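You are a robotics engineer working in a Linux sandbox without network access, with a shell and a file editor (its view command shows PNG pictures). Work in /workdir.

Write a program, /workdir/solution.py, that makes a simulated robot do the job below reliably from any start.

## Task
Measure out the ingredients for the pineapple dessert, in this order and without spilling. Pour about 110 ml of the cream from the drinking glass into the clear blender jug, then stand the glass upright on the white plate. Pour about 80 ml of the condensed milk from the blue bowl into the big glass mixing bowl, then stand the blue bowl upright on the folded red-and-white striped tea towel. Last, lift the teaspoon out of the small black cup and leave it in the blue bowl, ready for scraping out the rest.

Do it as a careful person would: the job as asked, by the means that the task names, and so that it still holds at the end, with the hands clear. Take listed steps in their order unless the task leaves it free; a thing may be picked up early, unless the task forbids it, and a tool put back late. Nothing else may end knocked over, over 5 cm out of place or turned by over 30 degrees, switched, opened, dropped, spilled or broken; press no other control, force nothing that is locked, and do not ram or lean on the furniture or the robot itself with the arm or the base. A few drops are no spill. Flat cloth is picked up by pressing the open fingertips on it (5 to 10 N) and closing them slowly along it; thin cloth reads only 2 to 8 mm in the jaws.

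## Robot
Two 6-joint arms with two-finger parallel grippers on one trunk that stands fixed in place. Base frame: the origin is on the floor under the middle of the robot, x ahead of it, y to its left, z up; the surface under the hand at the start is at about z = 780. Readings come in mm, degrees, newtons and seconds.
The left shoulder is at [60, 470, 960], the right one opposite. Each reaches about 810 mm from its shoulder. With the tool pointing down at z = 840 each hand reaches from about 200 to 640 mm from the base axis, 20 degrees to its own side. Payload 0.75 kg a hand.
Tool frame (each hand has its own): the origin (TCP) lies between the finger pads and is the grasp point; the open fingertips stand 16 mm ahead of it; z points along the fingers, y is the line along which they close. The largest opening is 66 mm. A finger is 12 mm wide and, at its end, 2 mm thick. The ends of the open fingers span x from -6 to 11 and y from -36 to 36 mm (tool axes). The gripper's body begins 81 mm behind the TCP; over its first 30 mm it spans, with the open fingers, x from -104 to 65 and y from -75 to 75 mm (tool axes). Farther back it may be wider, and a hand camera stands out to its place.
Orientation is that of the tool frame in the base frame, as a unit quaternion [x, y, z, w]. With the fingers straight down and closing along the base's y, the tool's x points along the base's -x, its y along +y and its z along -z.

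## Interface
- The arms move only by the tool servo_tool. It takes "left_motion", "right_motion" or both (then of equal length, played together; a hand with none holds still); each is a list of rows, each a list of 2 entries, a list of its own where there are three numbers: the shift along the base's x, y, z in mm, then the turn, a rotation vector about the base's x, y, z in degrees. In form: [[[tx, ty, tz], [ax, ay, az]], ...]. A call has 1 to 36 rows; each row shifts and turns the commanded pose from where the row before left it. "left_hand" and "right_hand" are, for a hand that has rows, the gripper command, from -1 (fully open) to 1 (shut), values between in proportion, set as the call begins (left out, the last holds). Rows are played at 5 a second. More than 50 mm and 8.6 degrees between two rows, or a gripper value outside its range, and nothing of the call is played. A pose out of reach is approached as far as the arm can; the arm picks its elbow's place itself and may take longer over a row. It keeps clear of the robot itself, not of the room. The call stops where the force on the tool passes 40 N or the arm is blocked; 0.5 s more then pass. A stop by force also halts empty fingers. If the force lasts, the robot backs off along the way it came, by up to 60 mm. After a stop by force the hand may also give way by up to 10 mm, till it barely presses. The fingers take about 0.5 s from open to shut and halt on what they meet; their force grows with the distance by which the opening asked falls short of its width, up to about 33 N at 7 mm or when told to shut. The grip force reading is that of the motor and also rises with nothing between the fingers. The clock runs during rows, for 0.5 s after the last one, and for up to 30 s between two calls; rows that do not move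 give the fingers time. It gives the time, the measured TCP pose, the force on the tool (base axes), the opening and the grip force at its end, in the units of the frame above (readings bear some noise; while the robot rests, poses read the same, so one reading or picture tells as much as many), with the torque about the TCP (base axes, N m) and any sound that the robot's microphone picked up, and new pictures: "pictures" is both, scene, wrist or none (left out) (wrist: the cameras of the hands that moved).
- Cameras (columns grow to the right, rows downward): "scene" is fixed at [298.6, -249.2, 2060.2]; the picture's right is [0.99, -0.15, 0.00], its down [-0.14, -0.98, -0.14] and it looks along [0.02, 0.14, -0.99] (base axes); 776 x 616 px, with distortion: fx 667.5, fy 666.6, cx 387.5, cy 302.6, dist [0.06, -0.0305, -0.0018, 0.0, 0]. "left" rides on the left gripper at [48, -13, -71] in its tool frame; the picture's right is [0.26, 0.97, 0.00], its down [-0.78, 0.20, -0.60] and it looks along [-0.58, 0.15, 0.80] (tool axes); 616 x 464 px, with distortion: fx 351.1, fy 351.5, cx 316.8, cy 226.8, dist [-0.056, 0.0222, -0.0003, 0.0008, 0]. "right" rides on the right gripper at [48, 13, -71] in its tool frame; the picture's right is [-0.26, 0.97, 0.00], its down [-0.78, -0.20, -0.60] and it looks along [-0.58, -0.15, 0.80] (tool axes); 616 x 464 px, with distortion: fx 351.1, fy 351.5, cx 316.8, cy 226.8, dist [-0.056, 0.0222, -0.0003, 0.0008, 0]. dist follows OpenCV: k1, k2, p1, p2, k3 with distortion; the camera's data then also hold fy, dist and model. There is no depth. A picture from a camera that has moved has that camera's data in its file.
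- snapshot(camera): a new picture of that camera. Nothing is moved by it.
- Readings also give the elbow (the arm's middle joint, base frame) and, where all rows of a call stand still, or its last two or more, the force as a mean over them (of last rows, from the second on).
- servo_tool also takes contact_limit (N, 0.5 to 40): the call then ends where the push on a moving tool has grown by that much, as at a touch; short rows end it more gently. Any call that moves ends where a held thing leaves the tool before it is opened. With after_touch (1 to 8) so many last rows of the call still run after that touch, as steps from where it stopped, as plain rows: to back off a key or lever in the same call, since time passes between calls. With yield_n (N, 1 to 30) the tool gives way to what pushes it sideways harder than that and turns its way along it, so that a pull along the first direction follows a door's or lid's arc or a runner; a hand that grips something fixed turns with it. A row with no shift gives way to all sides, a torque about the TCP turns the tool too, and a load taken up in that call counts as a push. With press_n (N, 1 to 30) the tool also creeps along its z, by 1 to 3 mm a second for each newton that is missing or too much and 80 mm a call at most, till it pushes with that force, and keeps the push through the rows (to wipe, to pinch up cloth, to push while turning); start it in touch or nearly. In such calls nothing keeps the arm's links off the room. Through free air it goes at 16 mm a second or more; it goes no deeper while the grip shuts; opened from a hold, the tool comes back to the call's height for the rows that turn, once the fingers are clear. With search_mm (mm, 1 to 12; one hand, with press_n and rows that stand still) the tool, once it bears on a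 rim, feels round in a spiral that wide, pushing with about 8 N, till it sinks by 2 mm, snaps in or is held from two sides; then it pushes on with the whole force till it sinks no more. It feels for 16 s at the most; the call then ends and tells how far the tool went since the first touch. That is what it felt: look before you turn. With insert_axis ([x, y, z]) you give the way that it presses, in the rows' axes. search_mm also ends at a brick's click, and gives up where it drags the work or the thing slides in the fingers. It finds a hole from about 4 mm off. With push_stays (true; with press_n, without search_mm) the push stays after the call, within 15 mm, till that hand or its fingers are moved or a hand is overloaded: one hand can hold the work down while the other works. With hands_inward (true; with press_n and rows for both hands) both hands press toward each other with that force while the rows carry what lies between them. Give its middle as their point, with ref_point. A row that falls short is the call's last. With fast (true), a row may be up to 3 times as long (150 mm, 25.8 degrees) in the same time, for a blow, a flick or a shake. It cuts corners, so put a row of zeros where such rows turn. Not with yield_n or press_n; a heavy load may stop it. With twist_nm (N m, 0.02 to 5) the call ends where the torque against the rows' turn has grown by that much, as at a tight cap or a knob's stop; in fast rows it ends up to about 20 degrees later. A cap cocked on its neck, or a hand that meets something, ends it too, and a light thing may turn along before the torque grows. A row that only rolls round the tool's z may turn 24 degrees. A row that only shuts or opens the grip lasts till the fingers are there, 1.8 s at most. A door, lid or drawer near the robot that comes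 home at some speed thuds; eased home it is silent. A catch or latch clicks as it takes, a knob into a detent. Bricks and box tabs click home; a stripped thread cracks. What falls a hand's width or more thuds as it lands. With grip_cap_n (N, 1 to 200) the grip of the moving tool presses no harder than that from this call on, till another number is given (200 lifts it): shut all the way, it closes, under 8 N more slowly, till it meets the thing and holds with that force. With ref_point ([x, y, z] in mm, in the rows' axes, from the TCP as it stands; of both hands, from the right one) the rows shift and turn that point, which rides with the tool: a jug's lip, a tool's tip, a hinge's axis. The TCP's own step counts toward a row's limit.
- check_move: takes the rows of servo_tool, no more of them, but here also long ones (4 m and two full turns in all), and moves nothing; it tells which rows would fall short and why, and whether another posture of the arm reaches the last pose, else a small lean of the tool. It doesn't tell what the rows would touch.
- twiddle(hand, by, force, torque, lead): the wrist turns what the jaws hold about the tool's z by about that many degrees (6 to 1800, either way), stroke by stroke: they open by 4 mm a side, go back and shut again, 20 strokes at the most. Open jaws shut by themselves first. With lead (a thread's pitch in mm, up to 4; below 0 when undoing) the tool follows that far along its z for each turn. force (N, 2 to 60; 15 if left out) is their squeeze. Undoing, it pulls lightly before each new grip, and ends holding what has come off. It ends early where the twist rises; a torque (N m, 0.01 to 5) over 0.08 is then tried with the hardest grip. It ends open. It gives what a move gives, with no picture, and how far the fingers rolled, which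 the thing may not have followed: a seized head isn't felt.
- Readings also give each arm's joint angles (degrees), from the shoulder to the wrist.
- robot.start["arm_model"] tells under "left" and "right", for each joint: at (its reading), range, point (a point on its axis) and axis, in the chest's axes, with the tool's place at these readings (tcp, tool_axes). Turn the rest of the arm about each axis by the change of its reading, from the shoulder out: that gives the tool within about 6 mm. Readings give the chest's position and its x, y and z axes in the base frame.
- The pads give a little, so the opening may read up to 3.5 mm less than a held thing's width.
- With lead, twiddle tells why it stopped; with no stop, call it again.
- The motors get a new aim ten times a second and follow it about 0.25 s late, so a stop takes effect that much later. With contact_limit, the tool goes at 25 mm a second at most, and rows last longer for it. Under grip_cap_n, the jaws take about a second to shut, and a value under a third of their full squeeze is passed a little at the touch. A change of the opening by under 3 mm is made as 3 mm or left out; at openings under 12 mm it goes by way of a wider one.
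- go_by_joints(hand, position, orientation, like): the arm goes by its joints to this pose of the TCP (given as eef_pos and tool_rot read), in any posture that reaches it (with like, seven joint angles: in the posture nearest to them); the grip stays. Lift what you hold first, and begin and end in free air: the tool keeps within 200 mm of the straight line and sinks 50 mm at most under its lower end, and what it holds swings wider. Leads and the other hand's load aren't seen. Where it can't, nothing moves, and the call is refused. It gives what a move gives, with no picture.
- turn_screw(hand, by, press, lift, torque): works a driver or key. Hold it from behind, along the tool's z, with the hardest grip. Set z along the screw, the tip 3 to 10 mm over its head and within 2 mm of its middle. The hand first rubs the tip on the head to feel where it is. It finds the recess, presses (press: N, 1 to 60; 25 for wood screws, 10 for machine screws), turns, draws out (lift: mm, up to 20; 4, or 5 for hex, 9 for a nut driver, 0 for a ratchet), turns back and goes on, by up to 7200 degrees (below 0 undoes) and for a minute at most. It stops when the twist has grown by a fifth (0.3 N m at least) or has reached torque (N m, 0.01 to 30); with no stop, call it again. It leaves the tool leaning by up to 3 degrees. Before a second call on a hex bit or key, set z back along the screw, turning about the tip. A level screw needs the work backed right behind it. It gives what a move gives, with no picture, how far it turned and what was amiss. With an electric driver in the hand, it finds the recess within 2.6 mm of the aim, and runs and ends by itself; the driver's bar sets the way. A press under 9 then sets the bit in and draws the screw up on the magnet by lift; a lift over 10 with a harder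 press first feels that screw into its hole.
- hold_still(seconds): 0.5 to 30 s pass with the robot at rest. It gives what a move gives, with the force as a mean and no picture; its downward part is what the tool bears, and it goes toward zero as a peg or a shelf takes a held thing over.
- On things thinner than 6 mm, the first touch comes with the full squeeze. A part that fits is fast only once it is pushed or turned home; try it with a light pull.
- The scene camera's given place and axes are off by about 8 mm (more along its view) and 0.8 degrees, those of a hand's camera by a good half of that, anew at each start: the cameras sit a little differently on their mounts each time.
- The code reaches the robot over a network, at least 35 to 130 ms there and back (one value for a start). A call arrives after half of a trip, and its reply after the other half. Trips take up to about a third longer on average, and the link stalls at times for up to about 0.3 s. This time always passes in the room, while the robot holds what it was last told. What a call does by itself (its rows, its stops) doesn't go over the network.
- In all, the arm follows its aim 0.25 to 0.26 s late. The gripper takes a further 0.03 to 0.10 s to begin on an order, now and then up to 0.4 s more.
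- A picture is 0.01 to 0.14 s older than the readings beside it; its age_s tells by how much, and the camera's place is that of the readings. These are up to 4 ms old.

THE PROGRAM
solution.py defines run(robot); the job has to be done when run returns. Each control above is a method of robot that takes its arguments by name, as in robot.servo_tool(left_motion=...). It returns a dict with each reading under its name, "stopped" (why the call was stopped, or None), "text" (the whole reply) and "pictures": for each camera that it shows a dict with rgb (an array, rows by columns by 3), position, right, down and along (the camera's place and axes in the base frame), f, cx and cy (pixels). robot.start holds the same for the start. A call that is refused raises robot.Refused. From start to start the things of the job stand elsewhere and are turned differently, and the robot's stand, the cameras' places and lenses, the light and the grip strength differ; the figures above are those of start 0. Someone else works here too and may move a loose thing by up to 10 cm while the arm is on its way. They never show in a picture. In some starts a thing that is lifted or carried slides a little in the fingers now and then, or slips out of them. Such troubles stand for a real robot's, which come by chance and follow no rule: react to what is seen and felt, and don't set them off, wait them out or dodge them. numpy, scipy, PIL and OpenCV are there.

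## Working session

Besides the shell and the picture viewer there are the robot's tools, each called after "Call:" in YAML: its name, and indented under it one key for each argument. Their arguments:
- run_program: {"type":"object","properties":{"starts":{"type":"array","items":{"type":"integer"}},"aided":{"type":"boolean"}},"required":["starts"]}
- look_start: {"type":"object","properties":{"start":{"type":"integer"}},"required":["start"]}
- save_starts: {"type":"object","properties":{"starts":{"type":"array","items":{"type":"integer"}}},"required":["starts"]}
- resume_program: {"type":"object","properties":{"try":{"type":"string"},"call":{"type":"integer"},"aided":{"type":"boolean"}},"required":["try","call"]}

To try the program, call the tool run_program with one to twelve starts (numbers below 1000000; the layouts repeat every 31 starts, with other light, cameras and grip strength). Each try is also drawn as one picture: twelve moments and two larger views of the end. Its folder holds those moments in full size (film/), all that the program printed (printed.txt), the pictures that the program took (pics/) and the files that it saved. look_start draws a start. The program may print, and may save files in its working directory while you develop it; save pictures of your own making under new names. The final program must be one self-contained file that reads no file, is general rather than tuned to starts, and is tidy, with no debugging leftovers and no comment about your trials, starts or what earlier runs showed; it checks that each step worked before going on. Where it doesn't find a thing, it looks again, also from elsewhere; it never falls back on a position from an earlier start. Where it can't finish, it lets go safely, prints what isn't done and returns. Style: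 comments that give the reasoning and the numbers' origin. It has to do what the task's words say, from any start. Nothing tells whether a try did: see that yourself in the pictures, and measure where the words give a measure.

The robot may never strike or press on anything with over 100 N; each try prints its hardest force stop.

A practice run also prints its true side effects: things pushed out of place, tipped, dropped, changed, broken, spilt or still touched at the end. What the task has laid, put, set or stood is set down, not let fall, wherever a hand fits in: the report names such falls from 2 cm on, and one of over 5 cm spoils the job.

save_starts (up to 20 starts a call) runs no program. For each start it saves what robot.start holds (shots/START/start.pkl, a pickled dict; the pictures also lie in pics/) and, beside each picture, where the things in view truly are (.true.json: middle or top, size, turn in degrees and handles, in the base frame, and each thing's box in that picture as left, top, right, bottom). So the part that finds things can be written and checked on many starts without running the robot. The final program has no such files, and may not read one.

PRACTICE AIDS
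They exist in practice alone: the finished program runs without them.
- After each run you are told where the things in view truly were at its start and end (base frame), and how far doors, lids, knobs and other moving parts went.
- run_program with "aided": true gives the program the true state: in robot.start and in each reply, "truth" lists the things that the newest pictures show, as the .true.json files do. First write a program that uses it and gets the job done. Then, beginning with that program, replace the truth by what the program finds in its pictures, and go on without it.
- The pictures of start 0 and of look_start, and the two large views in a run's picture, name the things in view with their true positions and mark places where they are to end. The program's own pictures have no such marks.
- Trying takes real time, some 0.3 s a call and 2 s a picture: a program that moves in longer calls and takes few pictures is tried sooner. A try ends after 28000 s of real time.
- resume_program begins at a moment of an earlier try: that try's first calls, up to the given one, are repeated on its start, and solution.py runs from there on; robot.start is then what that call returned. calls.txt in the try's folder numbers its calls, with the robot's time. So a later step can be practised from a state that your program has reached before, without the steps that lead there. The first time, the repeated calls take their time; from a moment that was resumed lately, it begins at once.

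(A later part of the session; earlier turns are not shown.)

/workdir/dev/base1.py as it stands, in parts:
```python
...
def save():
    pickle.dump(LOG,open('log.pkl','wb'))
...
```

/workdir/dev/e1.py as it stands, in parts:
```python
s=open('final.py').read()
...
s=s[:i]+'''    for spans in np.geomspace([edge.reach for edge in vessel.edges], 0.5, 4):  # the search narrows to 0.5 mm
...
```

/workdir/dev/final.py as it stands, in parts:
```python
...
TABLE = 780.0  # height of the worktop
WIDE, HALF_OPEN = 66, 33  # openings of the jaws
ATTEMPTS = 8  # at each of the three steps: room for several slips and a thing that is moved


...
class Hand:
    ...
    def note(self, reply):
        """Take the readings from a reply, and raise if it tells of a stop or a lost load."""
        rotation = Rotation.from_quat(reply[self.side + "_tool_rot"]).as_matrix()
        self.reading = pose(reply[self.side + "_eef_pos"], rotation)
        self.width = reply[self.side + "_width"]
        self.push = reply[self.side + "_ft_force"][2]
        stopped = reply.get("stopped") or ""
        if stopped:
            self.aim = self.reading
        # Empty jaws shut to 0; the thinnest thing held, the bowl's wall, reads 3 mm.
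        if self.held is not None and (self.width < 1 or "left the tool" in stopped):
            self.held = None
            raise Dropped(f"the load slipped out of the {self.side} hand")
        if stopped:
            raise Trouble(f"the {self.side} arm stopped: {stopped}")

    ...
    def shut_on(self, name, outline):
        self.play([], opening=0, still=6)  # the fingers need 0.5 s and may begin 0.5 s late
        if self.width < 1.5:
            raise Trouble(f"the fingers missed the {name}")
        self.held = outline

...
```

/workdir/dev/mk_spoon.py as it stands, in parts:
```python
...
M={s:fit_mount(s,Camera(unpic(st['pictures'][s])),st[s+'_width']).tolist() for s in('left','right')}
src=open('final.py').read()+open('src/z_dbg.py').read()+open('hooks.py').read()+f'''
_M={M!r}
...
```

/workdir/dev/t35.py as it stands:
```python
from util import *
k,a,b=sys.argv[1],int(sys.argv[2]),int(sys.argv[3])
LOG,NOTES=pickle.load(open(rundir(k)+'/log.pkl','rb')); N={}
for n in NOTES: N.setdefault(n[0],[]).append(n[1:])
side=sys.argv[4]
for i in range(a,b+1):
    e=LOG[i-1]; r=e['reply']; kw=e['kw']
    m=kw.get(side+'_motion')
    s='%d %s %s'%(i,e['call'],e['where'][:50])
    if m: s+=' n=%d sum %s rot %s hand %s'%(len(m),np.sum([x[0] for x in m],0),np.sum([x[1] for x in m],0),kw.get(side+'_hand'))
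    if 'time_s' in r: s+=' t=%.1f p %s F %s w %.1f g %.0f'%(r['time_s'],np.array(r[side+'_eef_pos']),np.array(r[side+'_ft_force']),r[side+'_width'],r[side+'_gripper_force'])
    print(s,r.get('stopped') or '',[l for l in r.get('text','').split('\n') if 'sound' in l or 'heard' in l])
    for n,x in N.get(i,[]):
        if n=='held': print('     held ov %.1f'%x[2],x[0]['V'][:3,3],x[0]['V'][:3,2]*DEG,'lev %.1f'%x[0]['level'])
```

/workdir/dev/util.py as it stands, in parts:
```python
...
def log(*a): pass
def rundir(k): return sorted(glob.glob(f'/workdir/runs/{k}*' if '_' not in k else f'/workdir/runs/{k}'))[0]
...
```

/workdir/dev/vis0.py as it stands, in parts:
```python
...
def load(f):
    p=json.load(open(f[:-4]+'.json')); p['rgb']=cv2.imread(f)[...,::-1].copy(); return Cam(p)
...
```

```bash
cd /workdir/dev; python3 t35.py 036_start114 135 149 left | cut -c1-230; python3 - <<'E'
from util import *
LOG,NOTES=pickle.load(open(rundir('036_start114')+'/log.pkl','rb'))
for i in (44,59,60,97,110,111,136,145,146):
    r=LOG[i-1]['reply']
    if 'time_s' in r:
        R=Rotation.from_quat(r['left_tool_rot']).as_matrix(); print(i,'x',R[:,0].round(2),'y',R[:,1].round(2),'z',R[:,2].round(2),r['left_width'])
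E
grep -l "spoon" ../runs/*/printed.txt | wc -l; for d in ../runs/0{1,2,3}*; do if grep -q -- "-4\. *\]" $d/printed.txt 2>/dev/null && grep -qE "spoon 0\.[6-9].* -4\. ?\]|spoon 1.00.* -4\. ?\]" $d/printed.txt; then echo $d $(grep -E "Trying|Done|Stopped" $d/printed.txt | tr '\n' '|' | cut -c1-300); fi; done
```

```text
135 snapshot look<sight<close_in<pick  []
136 servo_tool play<follow<reach<close_in<pick n=4 sum [  1.8  -9.5 -29.3] rot [ 0.3  0.4 -0. ] hand 0.0 t=958.2 p [520.   78.  805.1] F [-17.5  14.1   3.9] w 33.0 g 0  []
137 snapshot look<sight<close_in<pick  []
138 servo_tool play<lower_until_borne<pick n=2 sum [ 0.   0.  -2.5] rot [ 0.  0. -0.] hand None t=959.3 p [520.1  78.  802.7] F [-16.8  13.7   3.2] w 33.0 g 0  []
139 servo_tool play<lower_until_borne<pick n=2 sum [ 0.   0.  -2.5] rot [ 0.  0. -0.] hand None t=960.2 p [520.5  77.8 800.3] F [-17.   13.4   3.6] w 33.0 g 0  []
140 servo_tool play<lower_until_borne<pick n=2 sum [ 0.   0.  -2.5] rot [ 0.  0. -0.] hand None t=961.2 p [520.6  77.5 799.8] F [-17.7  13.3   5.8] w 33.1 g 0  []
141 servo_tool play<lower_until_borne<pick n=2 sum [ 0.   0.  -2.5] rot [ 0.  0. -0.] hand None t=962.1 p [521.7  76.9 799.5] F [-10.    9.2   7.6] w 33.4 g 1  []
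142 servo_tool play<lower_until_borne<pick n=2 sum [ 0.   0.  -2.5] rot [ 0.  0. -0.] hand None t=963.1 p [522.   76.6 799.6] F [-5.2  6.2  9.6] w 33.5 g 2  []
143 servo_tool play<lower_until_borne<pick n=2 sum [ 0.   0.  -2.5] rot [ 0.  0. -0.] hand None t=964.0 p [522.1  76.5 799.6] F [-6.7  6.9 11.8] w 33.8 g 3  []
144 servo_tool play<lower_until_borne<pick n=2 sum [ 0.   0.  -2.5] rot [ 0.  0. -0.] hand None t=965.0 p [522.4  76.3 799.6] F [-9.1  9.4 15.1] w 33.9 g 3  []
145 servo_tool play<lower_until_borne<pick n=2 sum [0. 0. 3.] rot [ 0.  0. -0.] hand None t=966.0 p [522.4  76.2 799.6] F [-13.4  12.7  12. ] w 33.8 g 3  []
146 servo_tool play<shut_on<pick n=6 sum [0. 0. 0.] rot [ 0.  0. -0.] hand 1.0 t=967.9 p [523.1  75.7 796.5] F [-5.2  5.1  6.2] w 1.3 g 33  []
147 servo_tool play<release<withdraw<recover n=3 sum [0. 0. 0.] rot [ 0.  0. -0.] hand 0.3939393939393939 t=969.3 p [525.   74.4 798.1] F [ 3.4 -1.   8.2] w 19.8 g 0  []
148 servo_tool play<release<withdraw<recover n=3 sum [0. 0. 0.] rot [ 0.  0. -0.] hand 0.0 t=970.6 p [527.1  73.8 800.1] F [-0.2  0.9  5.7] w 32.0 g 0  []
149 servo_tool play<follow<reach<withdraw<recover n=12 sum [ 0.  0. 70.] rot [ 0.  0. -0.] hand None t=973.6 p [518.2  78.9 835.1] F [ 4.9 -3.1 -8. ] w 32.8 g 0  []
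44 x [ 0.2  0.9 -0.4] y [ 1.  -0.2 -0. ] z [-0.1 -0.4 -0.9] 33.0
59 x [ 0.2  0.9 -0.4] y [ 1.  -0.2  0. ] z [-0.1 -0.4 -0.9] 31.9
60 x [ 0.2  0.9 -0.4] y [ 1.  -0.2  0. ] z [-0.1 -0.4 -0.9] 4.2
97 x [-0.7 -0.6  0.2] y [-0.7  0.7 -0.3] z [ 0.1 -0.3 -0.9] 33.0
110 x [-0.7 -0.6  0.2] y [-0.7  0.7 -0.3] z [ 0.1 -0.4 -0.9] 33.1
111 x [-0.7 -0.6  0.2] y [-0.7  0.7 -0.3] z [ 0.1 -0.4 -0.9] 1.3
136 x [-0.6 -0.8  0.2] y [-0.8  0.5 -0.3] z [ 0.1 -0.3 -0.9] 33.0
145 x [-0.6 -0.8  0.2] y [-0.8  0.5 -0.3] z [ 0.1 -0.3 -0.9] 33.8
146 x [-0.6 -0.8  0.2] y [-0.8  0.5 -0.3] z [ 0.1 -0.3 -0.9] 1.3
69
../runs/026_start70 Trying again: no free way to grip the teaspoon.|Trying again: no free way to grip the teaspoon.|Trying again: no free way to grip the teaspoon.|Trying again: no free way to grip the teaspoon.|Trying again: no free way to grip the teaspoon.|Trying again: no free way to grip the teaspoon.|Trying again
../runs/028_start70 Trying again: test.|Trying again: no free way to grip the teaspoon.|Trying again: no free way to grip the teaspoon.|Trying again: no free way to grip the teaspoon.|Trying again: no free way to grip the teaspoon.|Trying again: no free way to grip the teaspoon.|Trying again: no free way to grip the te
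../runs/030_start70 Trying again: test.|Trying again: the fingers missed the teaspoon.|Trying again: the fingers missed the teaspoon.|Done.|
../runs/032_start114 Trying again: the load slipped out of the left hand.|Trying again: no free way to grip the teaspoon.|Trying again: no free way to grip the teaspoon.|Trying again: no free way to grip the teaspoon.|Trying again: no free way to grip the teaspoon.|Trying again: no free way to grip the teaspoon.|Trying
../runs/034_start114 Trying again: test.|Trying again: no free way for the left hand.|Trying again: no free way for the left hand.|Trying again: no free way for the left hand.|Trying again: no free way for the left hand.|Trying again: no free way for the left hand.|Trying again: no free way for the left hand.|Trying aga
../runs/035_start114 Trying again: test.|Trying again: the left arm stopped: stopped in row 3 (left hand): the force on the tool passed its limit at 40 N (the readings are from after the stop); the commanded pose is now the measured one.|Trying again: the teaspoon is no longer where it was.|Trying again: the teaspoon is
../runs/036_start114 Trying again: test.|Trying again: the load slipped out of the left hand.|Trying again: the fingers missed the teaspoon.|Trying again: the fingers missed the teaspoon.|Trying again: cannot make out the teaspoon.|Stopped too many attempts with the teaspoon|
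```

```bash
cd /workdir/dev; python3 - <<'E'
from PIL import Image
import glob
fs=['356_left','411_left','451_left','470_left']
ims=[Image.open('../runs/036_start114/pics/%s.png'%f).convert('RGB') for f in fs]
w,h=ims[0].size
S=Image.new('RGB',(2*w,2*h))
for i,m in enumerate(ims): S.paste(m,((i%2)*w,(i//2)*h))
S.save('s.jpg',quality=88)
E
```

```text
(no output)
```

View /workdir/dev/s.jpg

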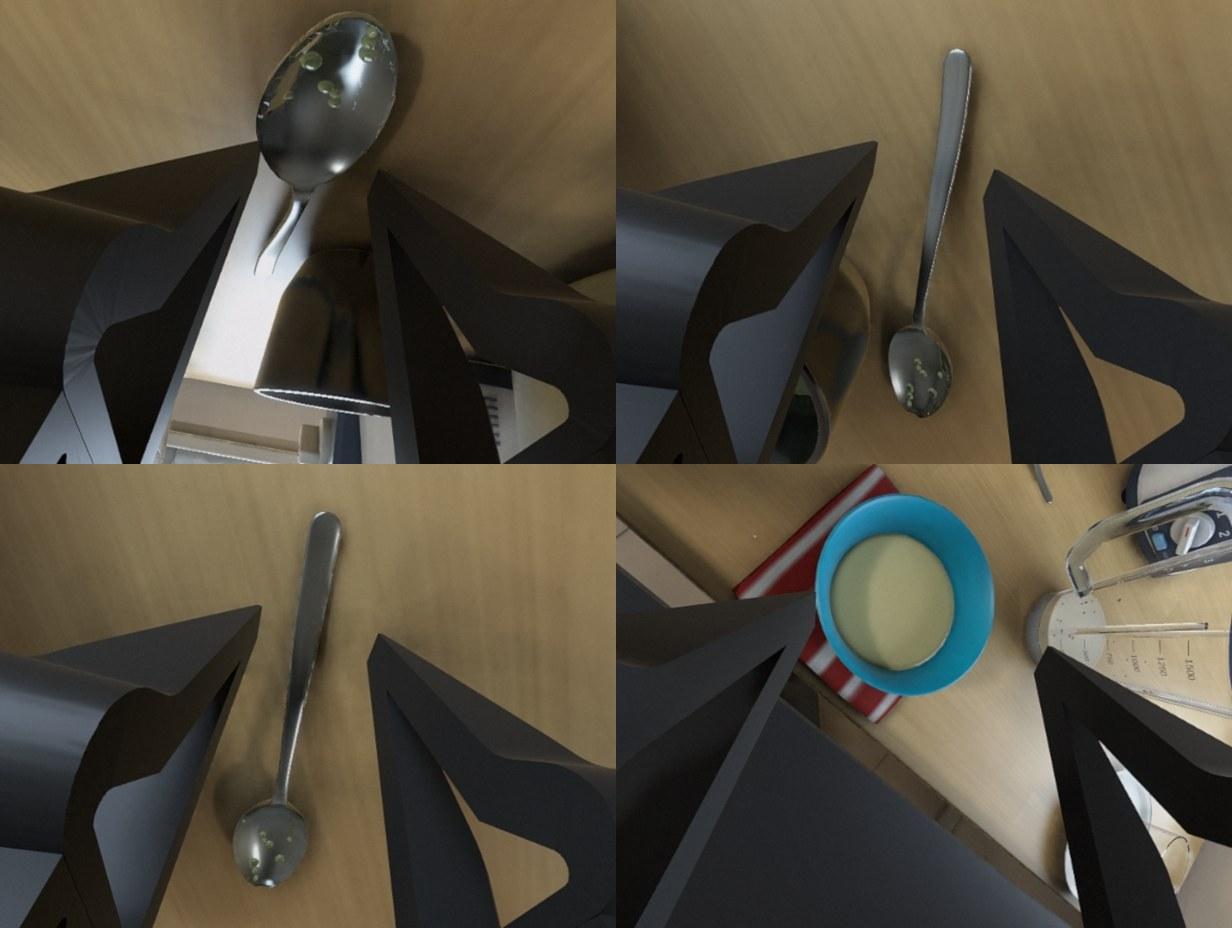

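```bash
cd /workdir/dev; python3 - <<'E'
from util import *
import glob,os
for d in sorted(glob.glob('../runs/02[6-9]*')+glob.glob('../runs/03*')):
    f=d+'/log.pkl'
    if not os.path.exists(f): continue
    LOG,NOTES=pickle.load(open(f,'rb'))
    out=[]
    for i,e in enumerate(LOG):
        r=e['reply']
        if 'time_s' not in r: continue
        for s in('left','right'):
            if r[s+'_width']<2.5: out.append('%d %s %.1f/%.0f %s'%(i+1,s[0],r[s+'_width'],r[s+'_gripper_force'],e['where'].split('<')[1] if '<' in e['where'] else ''))
    if out: print(os.path.basename(d),out[:8])
E
```

```text
026_start82 ['343 l 1.4/33 shut_on', '368 l 1.8/33 follow', '369 l 1.8/32 follow', '370 l 1.8/33 follow', '371 l 1.8/32 follow', '372 l 1.8/33 follow', '374 l 1.8/33 follow', '376 l 1.8/33 follow']
026_start83 ['34 r 0.0/26 follow']
030_start70 ['88 l 1.4/34 shut_on', '122 l 0.0/26 shut_on']
031_start109 ['330 l 0.0/26 follow']
031_start87 ['26 r 2.4/32 follow', '27 r 2.4/33 check_hold', '43 r 2.1/32 lower_until_borne', '44 r 2.4/33 lower_until_borne', '45 r 2.4/33 lower_until_borne', '259 l 2.4/33 follow', '260 l 2.4/33 lower_until_borne', '261 l 2.4/33 lower_until_borne']
031_start89 ['320 l 1.6/33 follow', '321 l 1.6/33 follow', '322 l 1.6/33 follow', '323 l 1.6/34 follow', '324 l 1.6/34 follow', '325 l 1.6/33 follow', '327 l 1.6/33 follow', '328 l 1.6/33 follow']
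031_start96 ['284 l 1.6/33 follow', '285 l 1.6/33 follow', '286 l 1.6/33 follow', '287 l 1.6/33 follow', '288 l 1.6/33 follow', '290 l 1.6/33 follow', '291 l 1.6/33 follow', '293 l 1.6/32 follow']
032_start109 ['35 r 0.0/25 follow']
032_start110 ['255 l 1.4/33 follow', '256 l 1.4/33 follow', '257 l 1.4/33 follow', '258 l 1.4/33 follow', '259 l 1.4/33 follow', '260 l 1.4/32 follow', '262 l 1.4/33 follow', '264 l 1.4/33 follow']
032_start113 ['29 r 0.0/25 follow']
032_start114 ['262 l 0.0/26 follow']
032_start115 ['248 l 1.8/33 follow', '249 l 1.8/33 follow', '250 l 1.8/33 follow', '251 l 1.8/32 follow', '252 l 1.8/33 follow', '253 l 1.8/33 follow', '255 l 1.8/33 follow', '256 l 1.8/33 follow']
036_start114 ['62 l 0.0/25 follow', '111 l 1.3/33 shut_on', '146 l 1.3/33 shut_on']
```

```bash
cd /workdir/dev; cp final.py old/final_v5.py; python3 - <<'E'
s=open('final.py').read()
def rep(a,b):
    global s
    assert s.count(a)==1,(s.count(a),a)
    s=s.replace(a,b)
rep('''WIDE, HALF_OPEN = 66, 33  # openings of the jaws
''','''WIDE, HALF_OPEN = 66, 33  # openings of the jaws
EMPTY = 0.6  # empty jaws shut to 0; the thinnest thing held, the spoon's handle between its faces, is twice this
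''')
rep('''        # Empty jaws shut to 0; the thinnest thing held, the bowl's wall, reads 3 mm.
        if self.held is not None and (self.width < 1 or "left the tool" in stopped):''','''        if self.held is not None and (self.width < EMPTY or "left the tool" in stopped):''')
rep('''        if self.width < 1.5:
''','''        if self.width < EMPTY:
''')
open('final.py','w').write(s)
E
python3 mk_spoon.py 032_start114 dropped "[520,80]" 0 "[288,91,0]"
```

```text
(no output)
```

Call:
resume_program:
  try: "036_start114"
  call: 336

```text
start 114: the program ran to its end; ended at 1182 s after 165 calls; force stops 0; side effects: teaspoon is still touched; picture: runs/037_start114/film.png
truly, at the start (base frame, mm): drinking glass middle [587.0, -301.0, 826.0], turned 136.0 degrees; blender jug middle [430.0, -60.0, 891.0], turned -90.0 degrees; side plate middle [311.0, -364.0, 790.0], turned 99.0 degrees; blue bowl middle [460.0, 110.0, 811.0], turned -90.0 degrees; glass mixing bowl middle [460.0, 310.0, 830.0], turned -90.0 degrees; folded tea towel middle [290.0, 100.0, 788.0], turned -90.0 degrees; teaspoon middle [592.0, 124.0, 834.0], turned -75.0 degrees; filler cap middle [320.0, 700.0, 801.0], turned -90.0 degrees; blender lid middle [320.0, 700.0, 792.0], turned -90.0 degrees
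truly, at the end (base frame, mm): drinking glass middle [314.0, -371.0, 832.0], turned 167.0 degrees; blender jug middle [430.0, -60.0, 891.0], turned -90.0 degrees; side plate middle [311.0, -364.0, 790.0], turned 99.0 degrees; blue bowl middle [288.0, 91.0, 827.0], turned -110.0 degrees; glass mixing bowl middle [451.0, 342.0, 830.0], turned -86.0 degrees; folded tea towel middle [290.0, 100.0, 788.0], turned -90.0 degrees; teaspoon middle [226.0, 102.0, 947.0], turned -10.0 degrees; small black cup middle [604.0, 86.0, 808.0], turned -85.0 degrees; blender speed dial middle [607.0, -91.0, 857.0], turned to 0.0 degrees (shut 0.0, open 135.0)
truly, parts that move: kitchen scale tare button slides from 0 (shut) to 2 (open) mm: -0 at the start, -0 to -0 on the way, -0 at the end; blender speed dial turns from 0 (shut) to 135 (open) degrees: 0 at the start, 0 to 0 on the way, 0 at the end; pulse button slides from 0 (shut) to 3 (open) mm: -0 at the start, -0 to -0 on the way, -0 at the end
are 1.00 0.00 516.35
#92 spot black cup [609.9  90.4 836. ] 0.85 survey
#93 spot saucepan [759.6 130.  878. ] 0.56 find
#93 spot mixing bowl [446.3 332.4 881. ] 0.34 find
#93 spot mixing bowl [444.9 330.3 881. ] 1.00 find
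#93 spot blender jug [ 433.9  -75.1 1001. ] 0.77 find
#94 spoon 0.19 [525.  121.6 881. ] [-41.2  15.   36.8]
#94 spoon 0.93 [507.3  20.6 782.6] [-24.2 -51.8  -4. ]
#94 best grip the teaspoon -1.22 
#97 spoon 1.00 [501.3  25.1 782.6] [-31.1 -47.9  -4. ]
#100 spoon 0.02 [508.8  31.1 782.6] [-20.5 -53.4  -4. ]
Trying again: cannot make out the teaspoon.
#104 best grip the blue bowl 24.29 -60
#107 standing p [-42.    6.8 149.3] ax [ 30.8  18.1 -44.8] lev 0.00 up [ 30.8  18.1 -44.8] share 1.00 0.00 516.35
#110 spot black cup [609.1  90.5 836. ] 0.85 survey
#111 spot saucepan [759.2 130.8 878. ] 0.55 find
#111 spot mixing bowl [473.5 321.9 881. ] 0.28 find
#111 spot mixing bowl [443.9 330.3 881. ] 1.00 find
#111 spot blender jug [ 433.9  -75.1 1001. ] 0.78 find
#112 spoon 0.12 [682.8  82.5 881. ] [43.9 -0.  36.8]
#112 spoon 1.00 [454.2 104.3 782.6] [-28.6 -49.5  -4. ]
#112 best grip the teaspoon 3.89 
#115 spoon 1.00 [448.2 104.3 782.6] [-32.  -47.4  -4. ]
#119 spoon 0.92 [457.2 119.3 782.6] [-32.  -47.4  -4. ]
#122 spoon 0.92 [465.3 128.5 781.7] [-28.6 -49.5  -4. ]
#127 spoon 0.92 [464.7 129.8 780.3] [-32.  -47.4  -4. ]
#129 spoon 0.92 [469.9 134.  779.3] [-28.6 -49.5  -4. ]
#134 spoon 0.92 [472.4 138.2 778.2] [-28.6 -49.5  -4. ]
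#143 best lay down the teaspoon 48.00 [170 28]
#148 standing p [-84.5  13.3  53.8] ax [ 26.5 -14.1 -48.8] lev 0.00 up [ 26.5 -14.1 -48.8] share 0.50 0.00 516.35
Trying again: cannot make out the blue bowl.
#151 spot blue bowl [290.4  87.9 857.1] 0.50 recover
#151 best lay down the teaspoon 48.00 [170 28]
#154 standing p [-107.6   13.6   60.4] ax [ 26.6 -13.1 -49. ] lev 0.00 up [ 26.6 -13.1 -49. ] share 0.55 0.00 516.35
Trying again: cannot make out the blue bowl.
#157 spot blue bowl [290.1  88.7 857.1] 0.50 recover
#157 best lay down the teaspoon 48.00 [170 28]
#160 standing p [-108.4   15.3   62. ] ax [ 26.6 -13.4 -49. ] lev 0.00 up [ 26.6 -13.4 -49. ] share 0.50 0.00 516.35
Trying again: cannot make out the blue bowl.
#163 spot blue bowl [290.1  88.7 857.1] 0.50 recover
#163 best lay down the teaspoon 48.00 [170 28]
#166 standing p [-80.8   9.1  48.9] ax [ 26.7 -13.1 -49. ] lev 0.00 up [ 26.7 -13.1 -49. ] share 0.50 0.00 516.35
Trying again: cannot make out the blue bowl.
Stopped too many attempts with the teaspoon
```

```bash
cd /workdir; cp dev/final.py solution.py; grep -n "EMPTY" dev/final.py; grep -E "Trying|STOPPED|spoon|best|standing|Stopped|out of reach" runs/037_start114/printed.txt | cut -c1-170 | head -70; ls runs/037_start114/pics | grep png | tr '\n' ' '
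```

```text
27:EMPTY = 0.6  # empty jaws shut to 0; the thinnest thing held, the spoon's handle between its faces, is twice this
847:        if self.held is not None and (self.width < EMPTY or "left the tool" in stopped):
943:        if self.width < EMPTY:
#4 best grip the blue bowl 26.29 -60
#7 standing p [-52.   11.5 204.1] ax [ 27.8  21.1 -45.4] lev 0.00 up [ 27.8  21.1 -45.4] share 0.98 0.00 516.35
#9 standing p [-31.4  10.2 142.5] ax [ 29.1  21.3 -44.5] lev 33.07 up [ 29.1  21.3 -44.5] share 1.00 0.59 146.25
#11 standing p [-34.2  15.4 136.2] ax [ 31.3  19.3 -44. ] lev 33.12 up [ 31.3  19.3 -44. ] share 1.00 0.60 145.85
Trying again: test.
#14 best grip the blue bowl 23.83 -60
#17 standing p [-29.3  10.3 148.1] ax [ 29.7  19.7 -44.9] lev 0.00 up [ 29.7  19.7 -44.9] share 1.00 0.00 516.35
#22 spoon 0.15 [578.8 179.3 881. ] [-7.6 43.2 36.8]
#22 spoon 0.86 [506.7  63.7 782.6] [-40.4 -40.4  -4. ]
#22 best grip the teaspoon -2.37 
#25 spoon 1.00 [502.2  66.7 782.6] [-45.6 -34.4  -4. ]
#28 spoon 1.00 [500.7  65.2 782.6] [-45.6 -34.4  -4. ]
#31 spoon 1.00 [500.7  65.2 782.6] [-45.6 -34.4  -4. ]
#34 spoon 1.00 [500.7  65.2 782.6] [-45.6 -34.4  -4. ]
#43 STOPPED stopped in row 5 (left hand): the held thing left the tool; the commanded pose is now the measured one
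Trying again: the load slipped out of the left hand.
#49 best grip the blue bowl 23.81 -60
#52 standing p [-41.4   5.8 147.6] ax [ 30.4  17.8 -45.2] lev 0.00 up [ 30.4  17.8 -45.2] share 1.00 0.00 516.35
#57 spoon 0.21 [585.4 165.5 881. ] [-4.6 43.7 36.8]
#57 spoon 0.80 [521.7  63.7 782.6] [-40.4 -40.4  -4. ]
#57 best grip the teaspoon 0.10 
#60 spoon 1.00 [511.2  62.2 782.6] [-45.6 -34.4  -4. ]
#62 spoon 1.00 [509.7  59.2 782.6] [-45.6 -34.4  -4. ]
#67 spoon 1.00 [509.7  59.2 782.6] [-45.6 -34.4  -4. ]
#70 spoon 1.00 [509.7  59.2 782.6] [-45.6 -34.4  -4. ]
#80 STOPPED stopped in row 14 (left hand): the held thing left the tool; the commanded pose is now the measured one
Trying again: the load slipped out of the left hand.
#86 best grip the blue bowl 24.25 -60
#89 standing p [-40.3   9.2 150.1] ax [ 30.7  17.8 -44.9] lev 0.00 up [ 30.7  17.8 -44.9] share 1.00 0.00 516.35
#94 spoon 0.19 [525.  121.6 881. ] [-41.2  15.   36.8]
#94 spoon 0.93 [507.3  20.6 782.6] [-24.2 -51.8  -4. ]
#94 best grip the teaspoon -1.22 
#97 spoon 1.00 [501.3  25.1 782.6] [-31.1 -47.9  -4. ]
#100 spoon 0.02 [508.8  31.1 782.6] [-20.5 -53.4  -4. ]
Trying again: cannot make out the teaspoon.
#104 best grip the blue bowl 24.29 -60
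#107 standing p [-42.    6.8 149.3] ax [ 30.8  18.1 -44.8] lev 0.00 up [ 30.8  18.1 -44.8] share 1.00 0.00 516.35
#112 spoon 0.12 [682.8  82.5 881. ] [43.9 -0.  36.8]
#112 spoon 1.00 [454.2 104.3 782.6] [-28.6 -49.5  -4. ]
#112 best grip the teaspoon 3.89 
#115 spoon 1.00 [448.2 104.3 782.6] [-32.  -47.4  -4. ]
#119 spoon 0.92 [457.2 119.3 782.6] [-32.  -47.4  -4. ]
#122 spoon 0.92 [465.3 128.5 781.7] [-28.6 -49.5  -4. ]
#127 spoon 0.92 [464.7 129.8 780.3] [-32.  -47.4  -4. ]
#129 spoon 0.92 [469.9 134.  779.3] [-28.6 -49.5  -4. ]
#134 spoon 0.92 [472.4 138.2 778.2] [-28.6 -49.5  -4. ]
#143 best lay down the teaspoon 48.00 [170 28]
#148 standing p [-84.5  13.3  53.8] ax [ 26.5 -14.1 -48.8] lev 0.00 up [ 26.5 -14.1 -48.8] share 0.50 0.00 516.35
Trying again: cannot make out the blue bowl.
#151 best lay down the teaspoon 48.00 [170 28]
#154 standing p [-107.6   13.6   60.4] ax [ 26.6 -13.1 -49. ] lev 0.00 up [ 26.6 -13.1 -49. ] share 0.55 0.00 516.35
Trying again: cannot make out the blue bowl.
#157 best lay down the teaspoon 48.00 [170 28]
#160 standing p [-108.4   15.3   62. ] ax [ 26.6 -13.4 -49. ] lev 0.00 up [ 26.6 -13.4 -49. ] share 0.50 0.00 516.35
Trying again: cannot make out the blue bowl.
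#163 best lay down the teaspoon 48.00 [170 28]
#166 standing p [-80.8   9.1  48.9] ax [ 26.7 -13.1 -49. ] lev 0.00 up [ 26.7 -13.1 -49. ] share 0.50 0.00 516.35
Trying again: cannot make out the blue bowl.
Stopped too many attempts with the teaspoon
386_scene.png 387_scene.png 390_left.png 392_left.png 394_left.png 400_left.png 404_scene.png 405_scene.png 406_scene.png 409_left.png 412_left.png 415_left.png 418_left.png 437_left.png 440_scene.png 441_scene.png 442_scene.png 445_left.png 447_left.png 452_left.png 455_left.png 475_left.png 478_scene.png 479_scene.png 480_scene.png 483_left.png 486_left.png 493_left.png 497_scene.png 498_scene.png 499_scene.png 502_left.png 506_left.png 509_left.png 514_left.png 516_left.png 521_left.png 536_left.png 539_scene.png 542_left.png 545_scene.png 548_left.png 551_scene.png 554_left.png 
```

View /workdir/runs/037_start114/film.png

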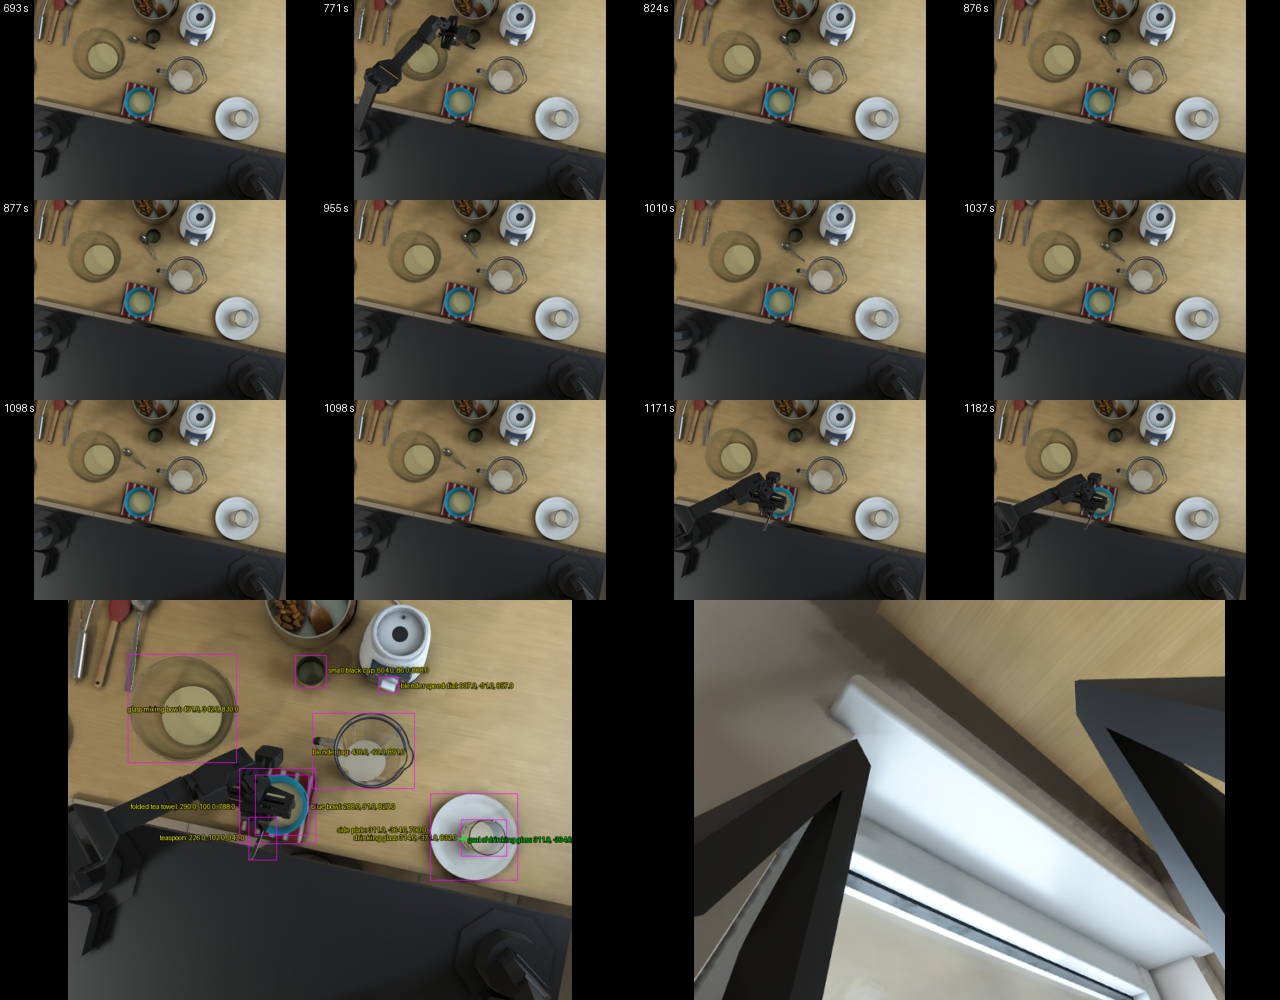

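```bash
cd /workdir/dev; python3 t35.py 037_start114 33 43 left | cut -c1-200; echo; python3 t35.py 037_start114 76 80 left | cut -c1-200; echo;  python3 t35.py 037_start114 97 100 left | cut -c1-200; echo; python3 t35.py 037_start114 133 148 left | cut -c1-200; python3 - <<'E'
from util import *
LOG,NOTES=pickle.load(open(rundir('037_start114')+'/log.pkl','rb'))
for i,e in enumerate(LOG):
    r=e['reply']
    if 'time_s' in r and 'shut_on' in e['where']:
        R=Rotation.from_quat(r['left_tool_rot']).as_matrix(); print(i+1,'x',R[:,0].round(2),'y',R[:,1].round(2),'z',R[:,2].round(2),r['left_width'],r['left_eef_pos'])
from PIL import Image
fs=['418_left','455_left','483_left','486_left','521_left','536_left']
ims=[Image.open('../runs/037_start114/pics/%s.png'%f).convert('RGB') for f in fs]
w,h=ims[0].size
S=Image.new('RGB',(3*w,2*h))
for i,m in enumerate(ims): S.paste(m,((i%3)*w,(i//3)*h))
S.resize((3*w*3//4,2*h*3//4)).save('s.jpg',quality=88)
E
```

```text
33 servo_tool play<follow<reach<close_in<pick n=2 sum [ 1.5 -1.9  2.4] rot [-0.5 -0.4 -0.2] hand 0.0 t=902.8 p [529.4  92.5 805.1] F [-7.1  5.5  3.1] w 33.0 g 0  []
34 snapshot look<sight<close_in<pick  []
35 servo_tool play<lower_until_borne<pick n=2 sum [ 0.   0.  -2.5] rot [-0. -0. -0.] hand None t=903.9 p [529.9  92.2 805.1] F [-9.6  7.4  3.9] w 33.0 g 0  []
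36 servo_tool play<lower_until_borne<pick n=2 sum [ 0.   0.  -2.5] rot [-0. -0. -0.] hand None t=904.8 p [530.4  91.5 803.6] F [-5.8  4.   4.2] w 33.0 g 0  []
37 servo_tool play<lower_until_borne<pick n=2 sum [ 0.   0.  -2.5] rot [-0. -0. -0.] hand None t=905.8 p [530.6  91.1 802.8] F [-2.7  1.3  5.2] w 33.0 g 0  []
38 servo_tool play<lower_until_borne<pick n=2 sum [ 0.   0.  -2.5] rot [-0. -0. -0.] hand None t=906.7 p [531.1  90.2 802.4] F [-0.4  1.   6.6] w 32.9 g 0  []
39 servo_tool play<lower_until_borne<pick n=2 sum [ 0.   0.  -2.5] rot [-0. -0. -0.] hand None t=907.7 p [531.1  89.5 801.8] F [ 0.2 -0.5  7. ] w 32.9 g 0  []
40 servo_tool play<lower_until_borne<pick n=2 sum [ 0.   0.  -2.5] rot [-0. -0. -0.] hand None t=908.6 p [531.1  88.4 800.6] F [ 0.8 -1.4  8.1] w 32.9 g 0  []
41 servo_tool play<lower_until_borne<pick n=2 sum [0. 0. 3.] rot [-0. -0. -0.] hand None t=909.6 p [530.9  88.4 800.3] F [ 0.4 -0.6  5.4] w 33.0 g 1  []
42 servo_tool play<shut_on<pick n=6 sum [0. 0. 0.] rot [-0. -0. -0.] hand 1.0 t=911.5 p [531.3  88.8 800.4] F [ 5.9 -2.1  7.2] w 1.7 g 33  []
43 servo_tool play<follow<reach<pick n=15 sum [-21.2 -21.2  80. ] rot [-0. -0. -0.] hand None t=913.1 p [525.5  88.7 799.1] F [-4.8  2.8  0.9] w 0.0 g 25 stopped in row 5 (left hand): the held thing l

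76 servo_tool play<lower_until_borne<pick n=2 sum [ 0.   0.  -2.5] rot [-0.  0.  0.] hand None t=987.4 p [523.1  73.4 799.9] F [-5.   7.  13.1] w 33.9 g 3  []
77 servo_tool play<lower_until_borne<pick n=2 sum [ 0.   0.  -2.5] rot [-0.  0.  0.] hand None t=988.4 p [523.4  73.7 799.8] F [-9.5  9.  14.4] w 34.1 g 4  []
78 servo_tool play<lower_until_borne<pick n=2 sum [0. 0. 3.] rot [-0.  0.  0.] hand None t=989.4 p [523.4  73.7 799.8] F [-15.1  12.8  12.2] w 34.1 g 4  []
79 servo_tool play<shut_on<pick n=6 sum [0. 0. 0.] rot [-0.  0.  0.] hand 1.0 t=991.3 p [524.8  71.6 799. ] F [0.7 0.4 9.4] w 1.3 g 33  []
80 servo_tool play<follow<reach<pick n=15 sum [-21.2 -21.2  80. ] rot [-0.  0.  0.] hand None t=994.9 p [498.5  55.8 841.9] F [-0.2  0.9  0.6] w 0.0 g 27 stopped in row 14 (left hand): the held thing 

97 snapshot look<sight<pick  []
98 servo_tool play<follow<reach<close_in<pick n=5 sum [  8.9  23.5 -22.6] rot [-0.1  0.9 -8.4] hand 0.0 t=1057.9 p [520.1  91.  848.9] F [-20.8  10.6   0.8] w 33.0 g 0  []
99 servo_tool play<follow<reach<close_in<pick n=2 sum [4.2 1.3 3. ] rot [ 0.2 -0.4 -0.2] hand 0.0 t=1058.8 p [524.5  92.1 850.9] F [-22.1  12.4   0.3] w 33.0 g 0  []
100 snapshot look<sight<close_in<pick  []

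133 servo_tool play<follow<reach<close_in<pick n=2 sum [-0.3 -1.7  3.2] rot [-0.2 -0.1 -0.5] hand 0.0 t=1133.0 p [483.6 171.  800.1] F [ 1.2 -4.1  1.9] w 32.1 g 0  []
134 snapshot look<sight<close_in<pick  []
135 servo_tool play<lower_until_borne<pick n=2 sum [ 0.   0.  -2.5] rot [ 0. -0. -0.] hand None t=1134.1 p [483.7 171.1 800.1] F [ 5.8 -7.6  6.7] w 32.4 g 0  []
136 servo_tool play<lower_until_borne<pick n=2 sum [ 0.   0.  -2.5] rot [ 0. -0. -0.] hand None t=1135.0 p [483.9 171.  800.2] F [ 3.5 -5.4  9.2] w 32.8 g 0  []
137 servo_tool play<lower_until_borne<pick n=2 sum [ 0.   0.  -2.5] rot [ 0. -0. -0.] hand None t=1136.0 p [484.1 171.  800.1] F [ 2.  -4.1 13.2] w 33.0 g 0  []
138 servo_tool play<lower_until_borne<pick n=2 sum [ 0.   0.  -2.5] rot [ 0. -0. -0.] hand None t=1136.9 p [484.2 171.1 800.1] F [ 2.9 -5.5 16.6] w 33.3 g 1  []
139 servo_tool play<lower_until_borne<pick n=2 sum [ 0.   0.  -2.5] rot [ 0. -0. -0.] hand None t=1137.9 p [484.3 171.1 800.1] F [-0.3 -2.5 18.1] w 33.5 g 2  []
140 servo_tool play<lower_until_borne<pick n=2 sum [0. 0. 3.] rot [ 0. -0. -0.] hand None t=1138.8 p [484.2 171.1 800.1] F [ 2.6 -5.8 15.1] w 33.3 g 1  []
141 servo_tool play<shut_on<pick n=6 sum [0. 0. 0.] rot [ 0. -0. -0.] hand 1.0 t=1140.8 p [484.  172.7 797.2] F [ 0.1 -2.6  9.6] w 4.7 g 33  []
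142 servo_tool play<follow<reach<pick n=15 sum [-15.  -25.9  80. ] rot [ 0. -0. -0.] hand None t=1144.3 p [464.9 156.2 848.2] F [ 0.8  0.9 -9.3] w 4.7 g 33  []
143 servo_tool play<follow<reach<pick n=6 sum [ 4.1 -9.4 29. ] rot [-2.4 -2.4  0.1] hand None t=1146.1 p [470.1 146.3 876.3] F [ -0.5   2.2 -10. ] w 4.7 g 33  []
144 servo_tool play<follow<reach<carry<lay n=9 sum [ 0.   0.  71.7] rot [ 0. -0. -0.] hand None t=1149.0 p [472.4 143.2 947.5] F [ 0.5  0.7 -8.9] w 4.7 g 33  []
145 servo_tool play<follow<reach<carry<lay n=36 sum [-231.6  -40.3    0.5] rot [-13.6  28.3 -69. ] hand None t=1156.8 p [245.8 101.  969.4] F [ 2.1 -1.7  1.9] w 4.5 g 34  []
146 servo_tool play<follow<reach<carry<lay n=3 sum [-1.6 -0.3  0. ] rot [-0.1  0.2 -0.5] hand None t=1158.0 p [242.1 102.  970.4] F [-3.7  4.6 -0.8] w 4.5 g 33  []
147 servo_tool play<follow<reach<carry<lay n=4 sum [ -2.9   0.6 -22.4] rot [ 2.3  0.7 -0.7] hand None t=1159.3 p [239.9 101.1 953.2] F [ 2.4 -0.8  6.5] w 4.5 g 33  []
148 snapshot look<sight_bowl<lay  []
42 x [-0.8 -0.5  0.2] y [-0.5  0.8 -0.3] z [ 0.  -0.4 -0.9] 1.7 [531.3, 88.8, 800.4]
79 x [-0.8 -0.5  0.2] y [-0.6  0.8 -0.3] z [ 0.  -0.4 -0.9] 1.3 [524.8, 71.6, 799.0]
141 x [-0.5 -0.8 -0.1] y [-0.8  0.5 -0.3] z [ 0.3 -0.1 -1. ] 4.7 [484.0, 172.7, 797.2]
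```

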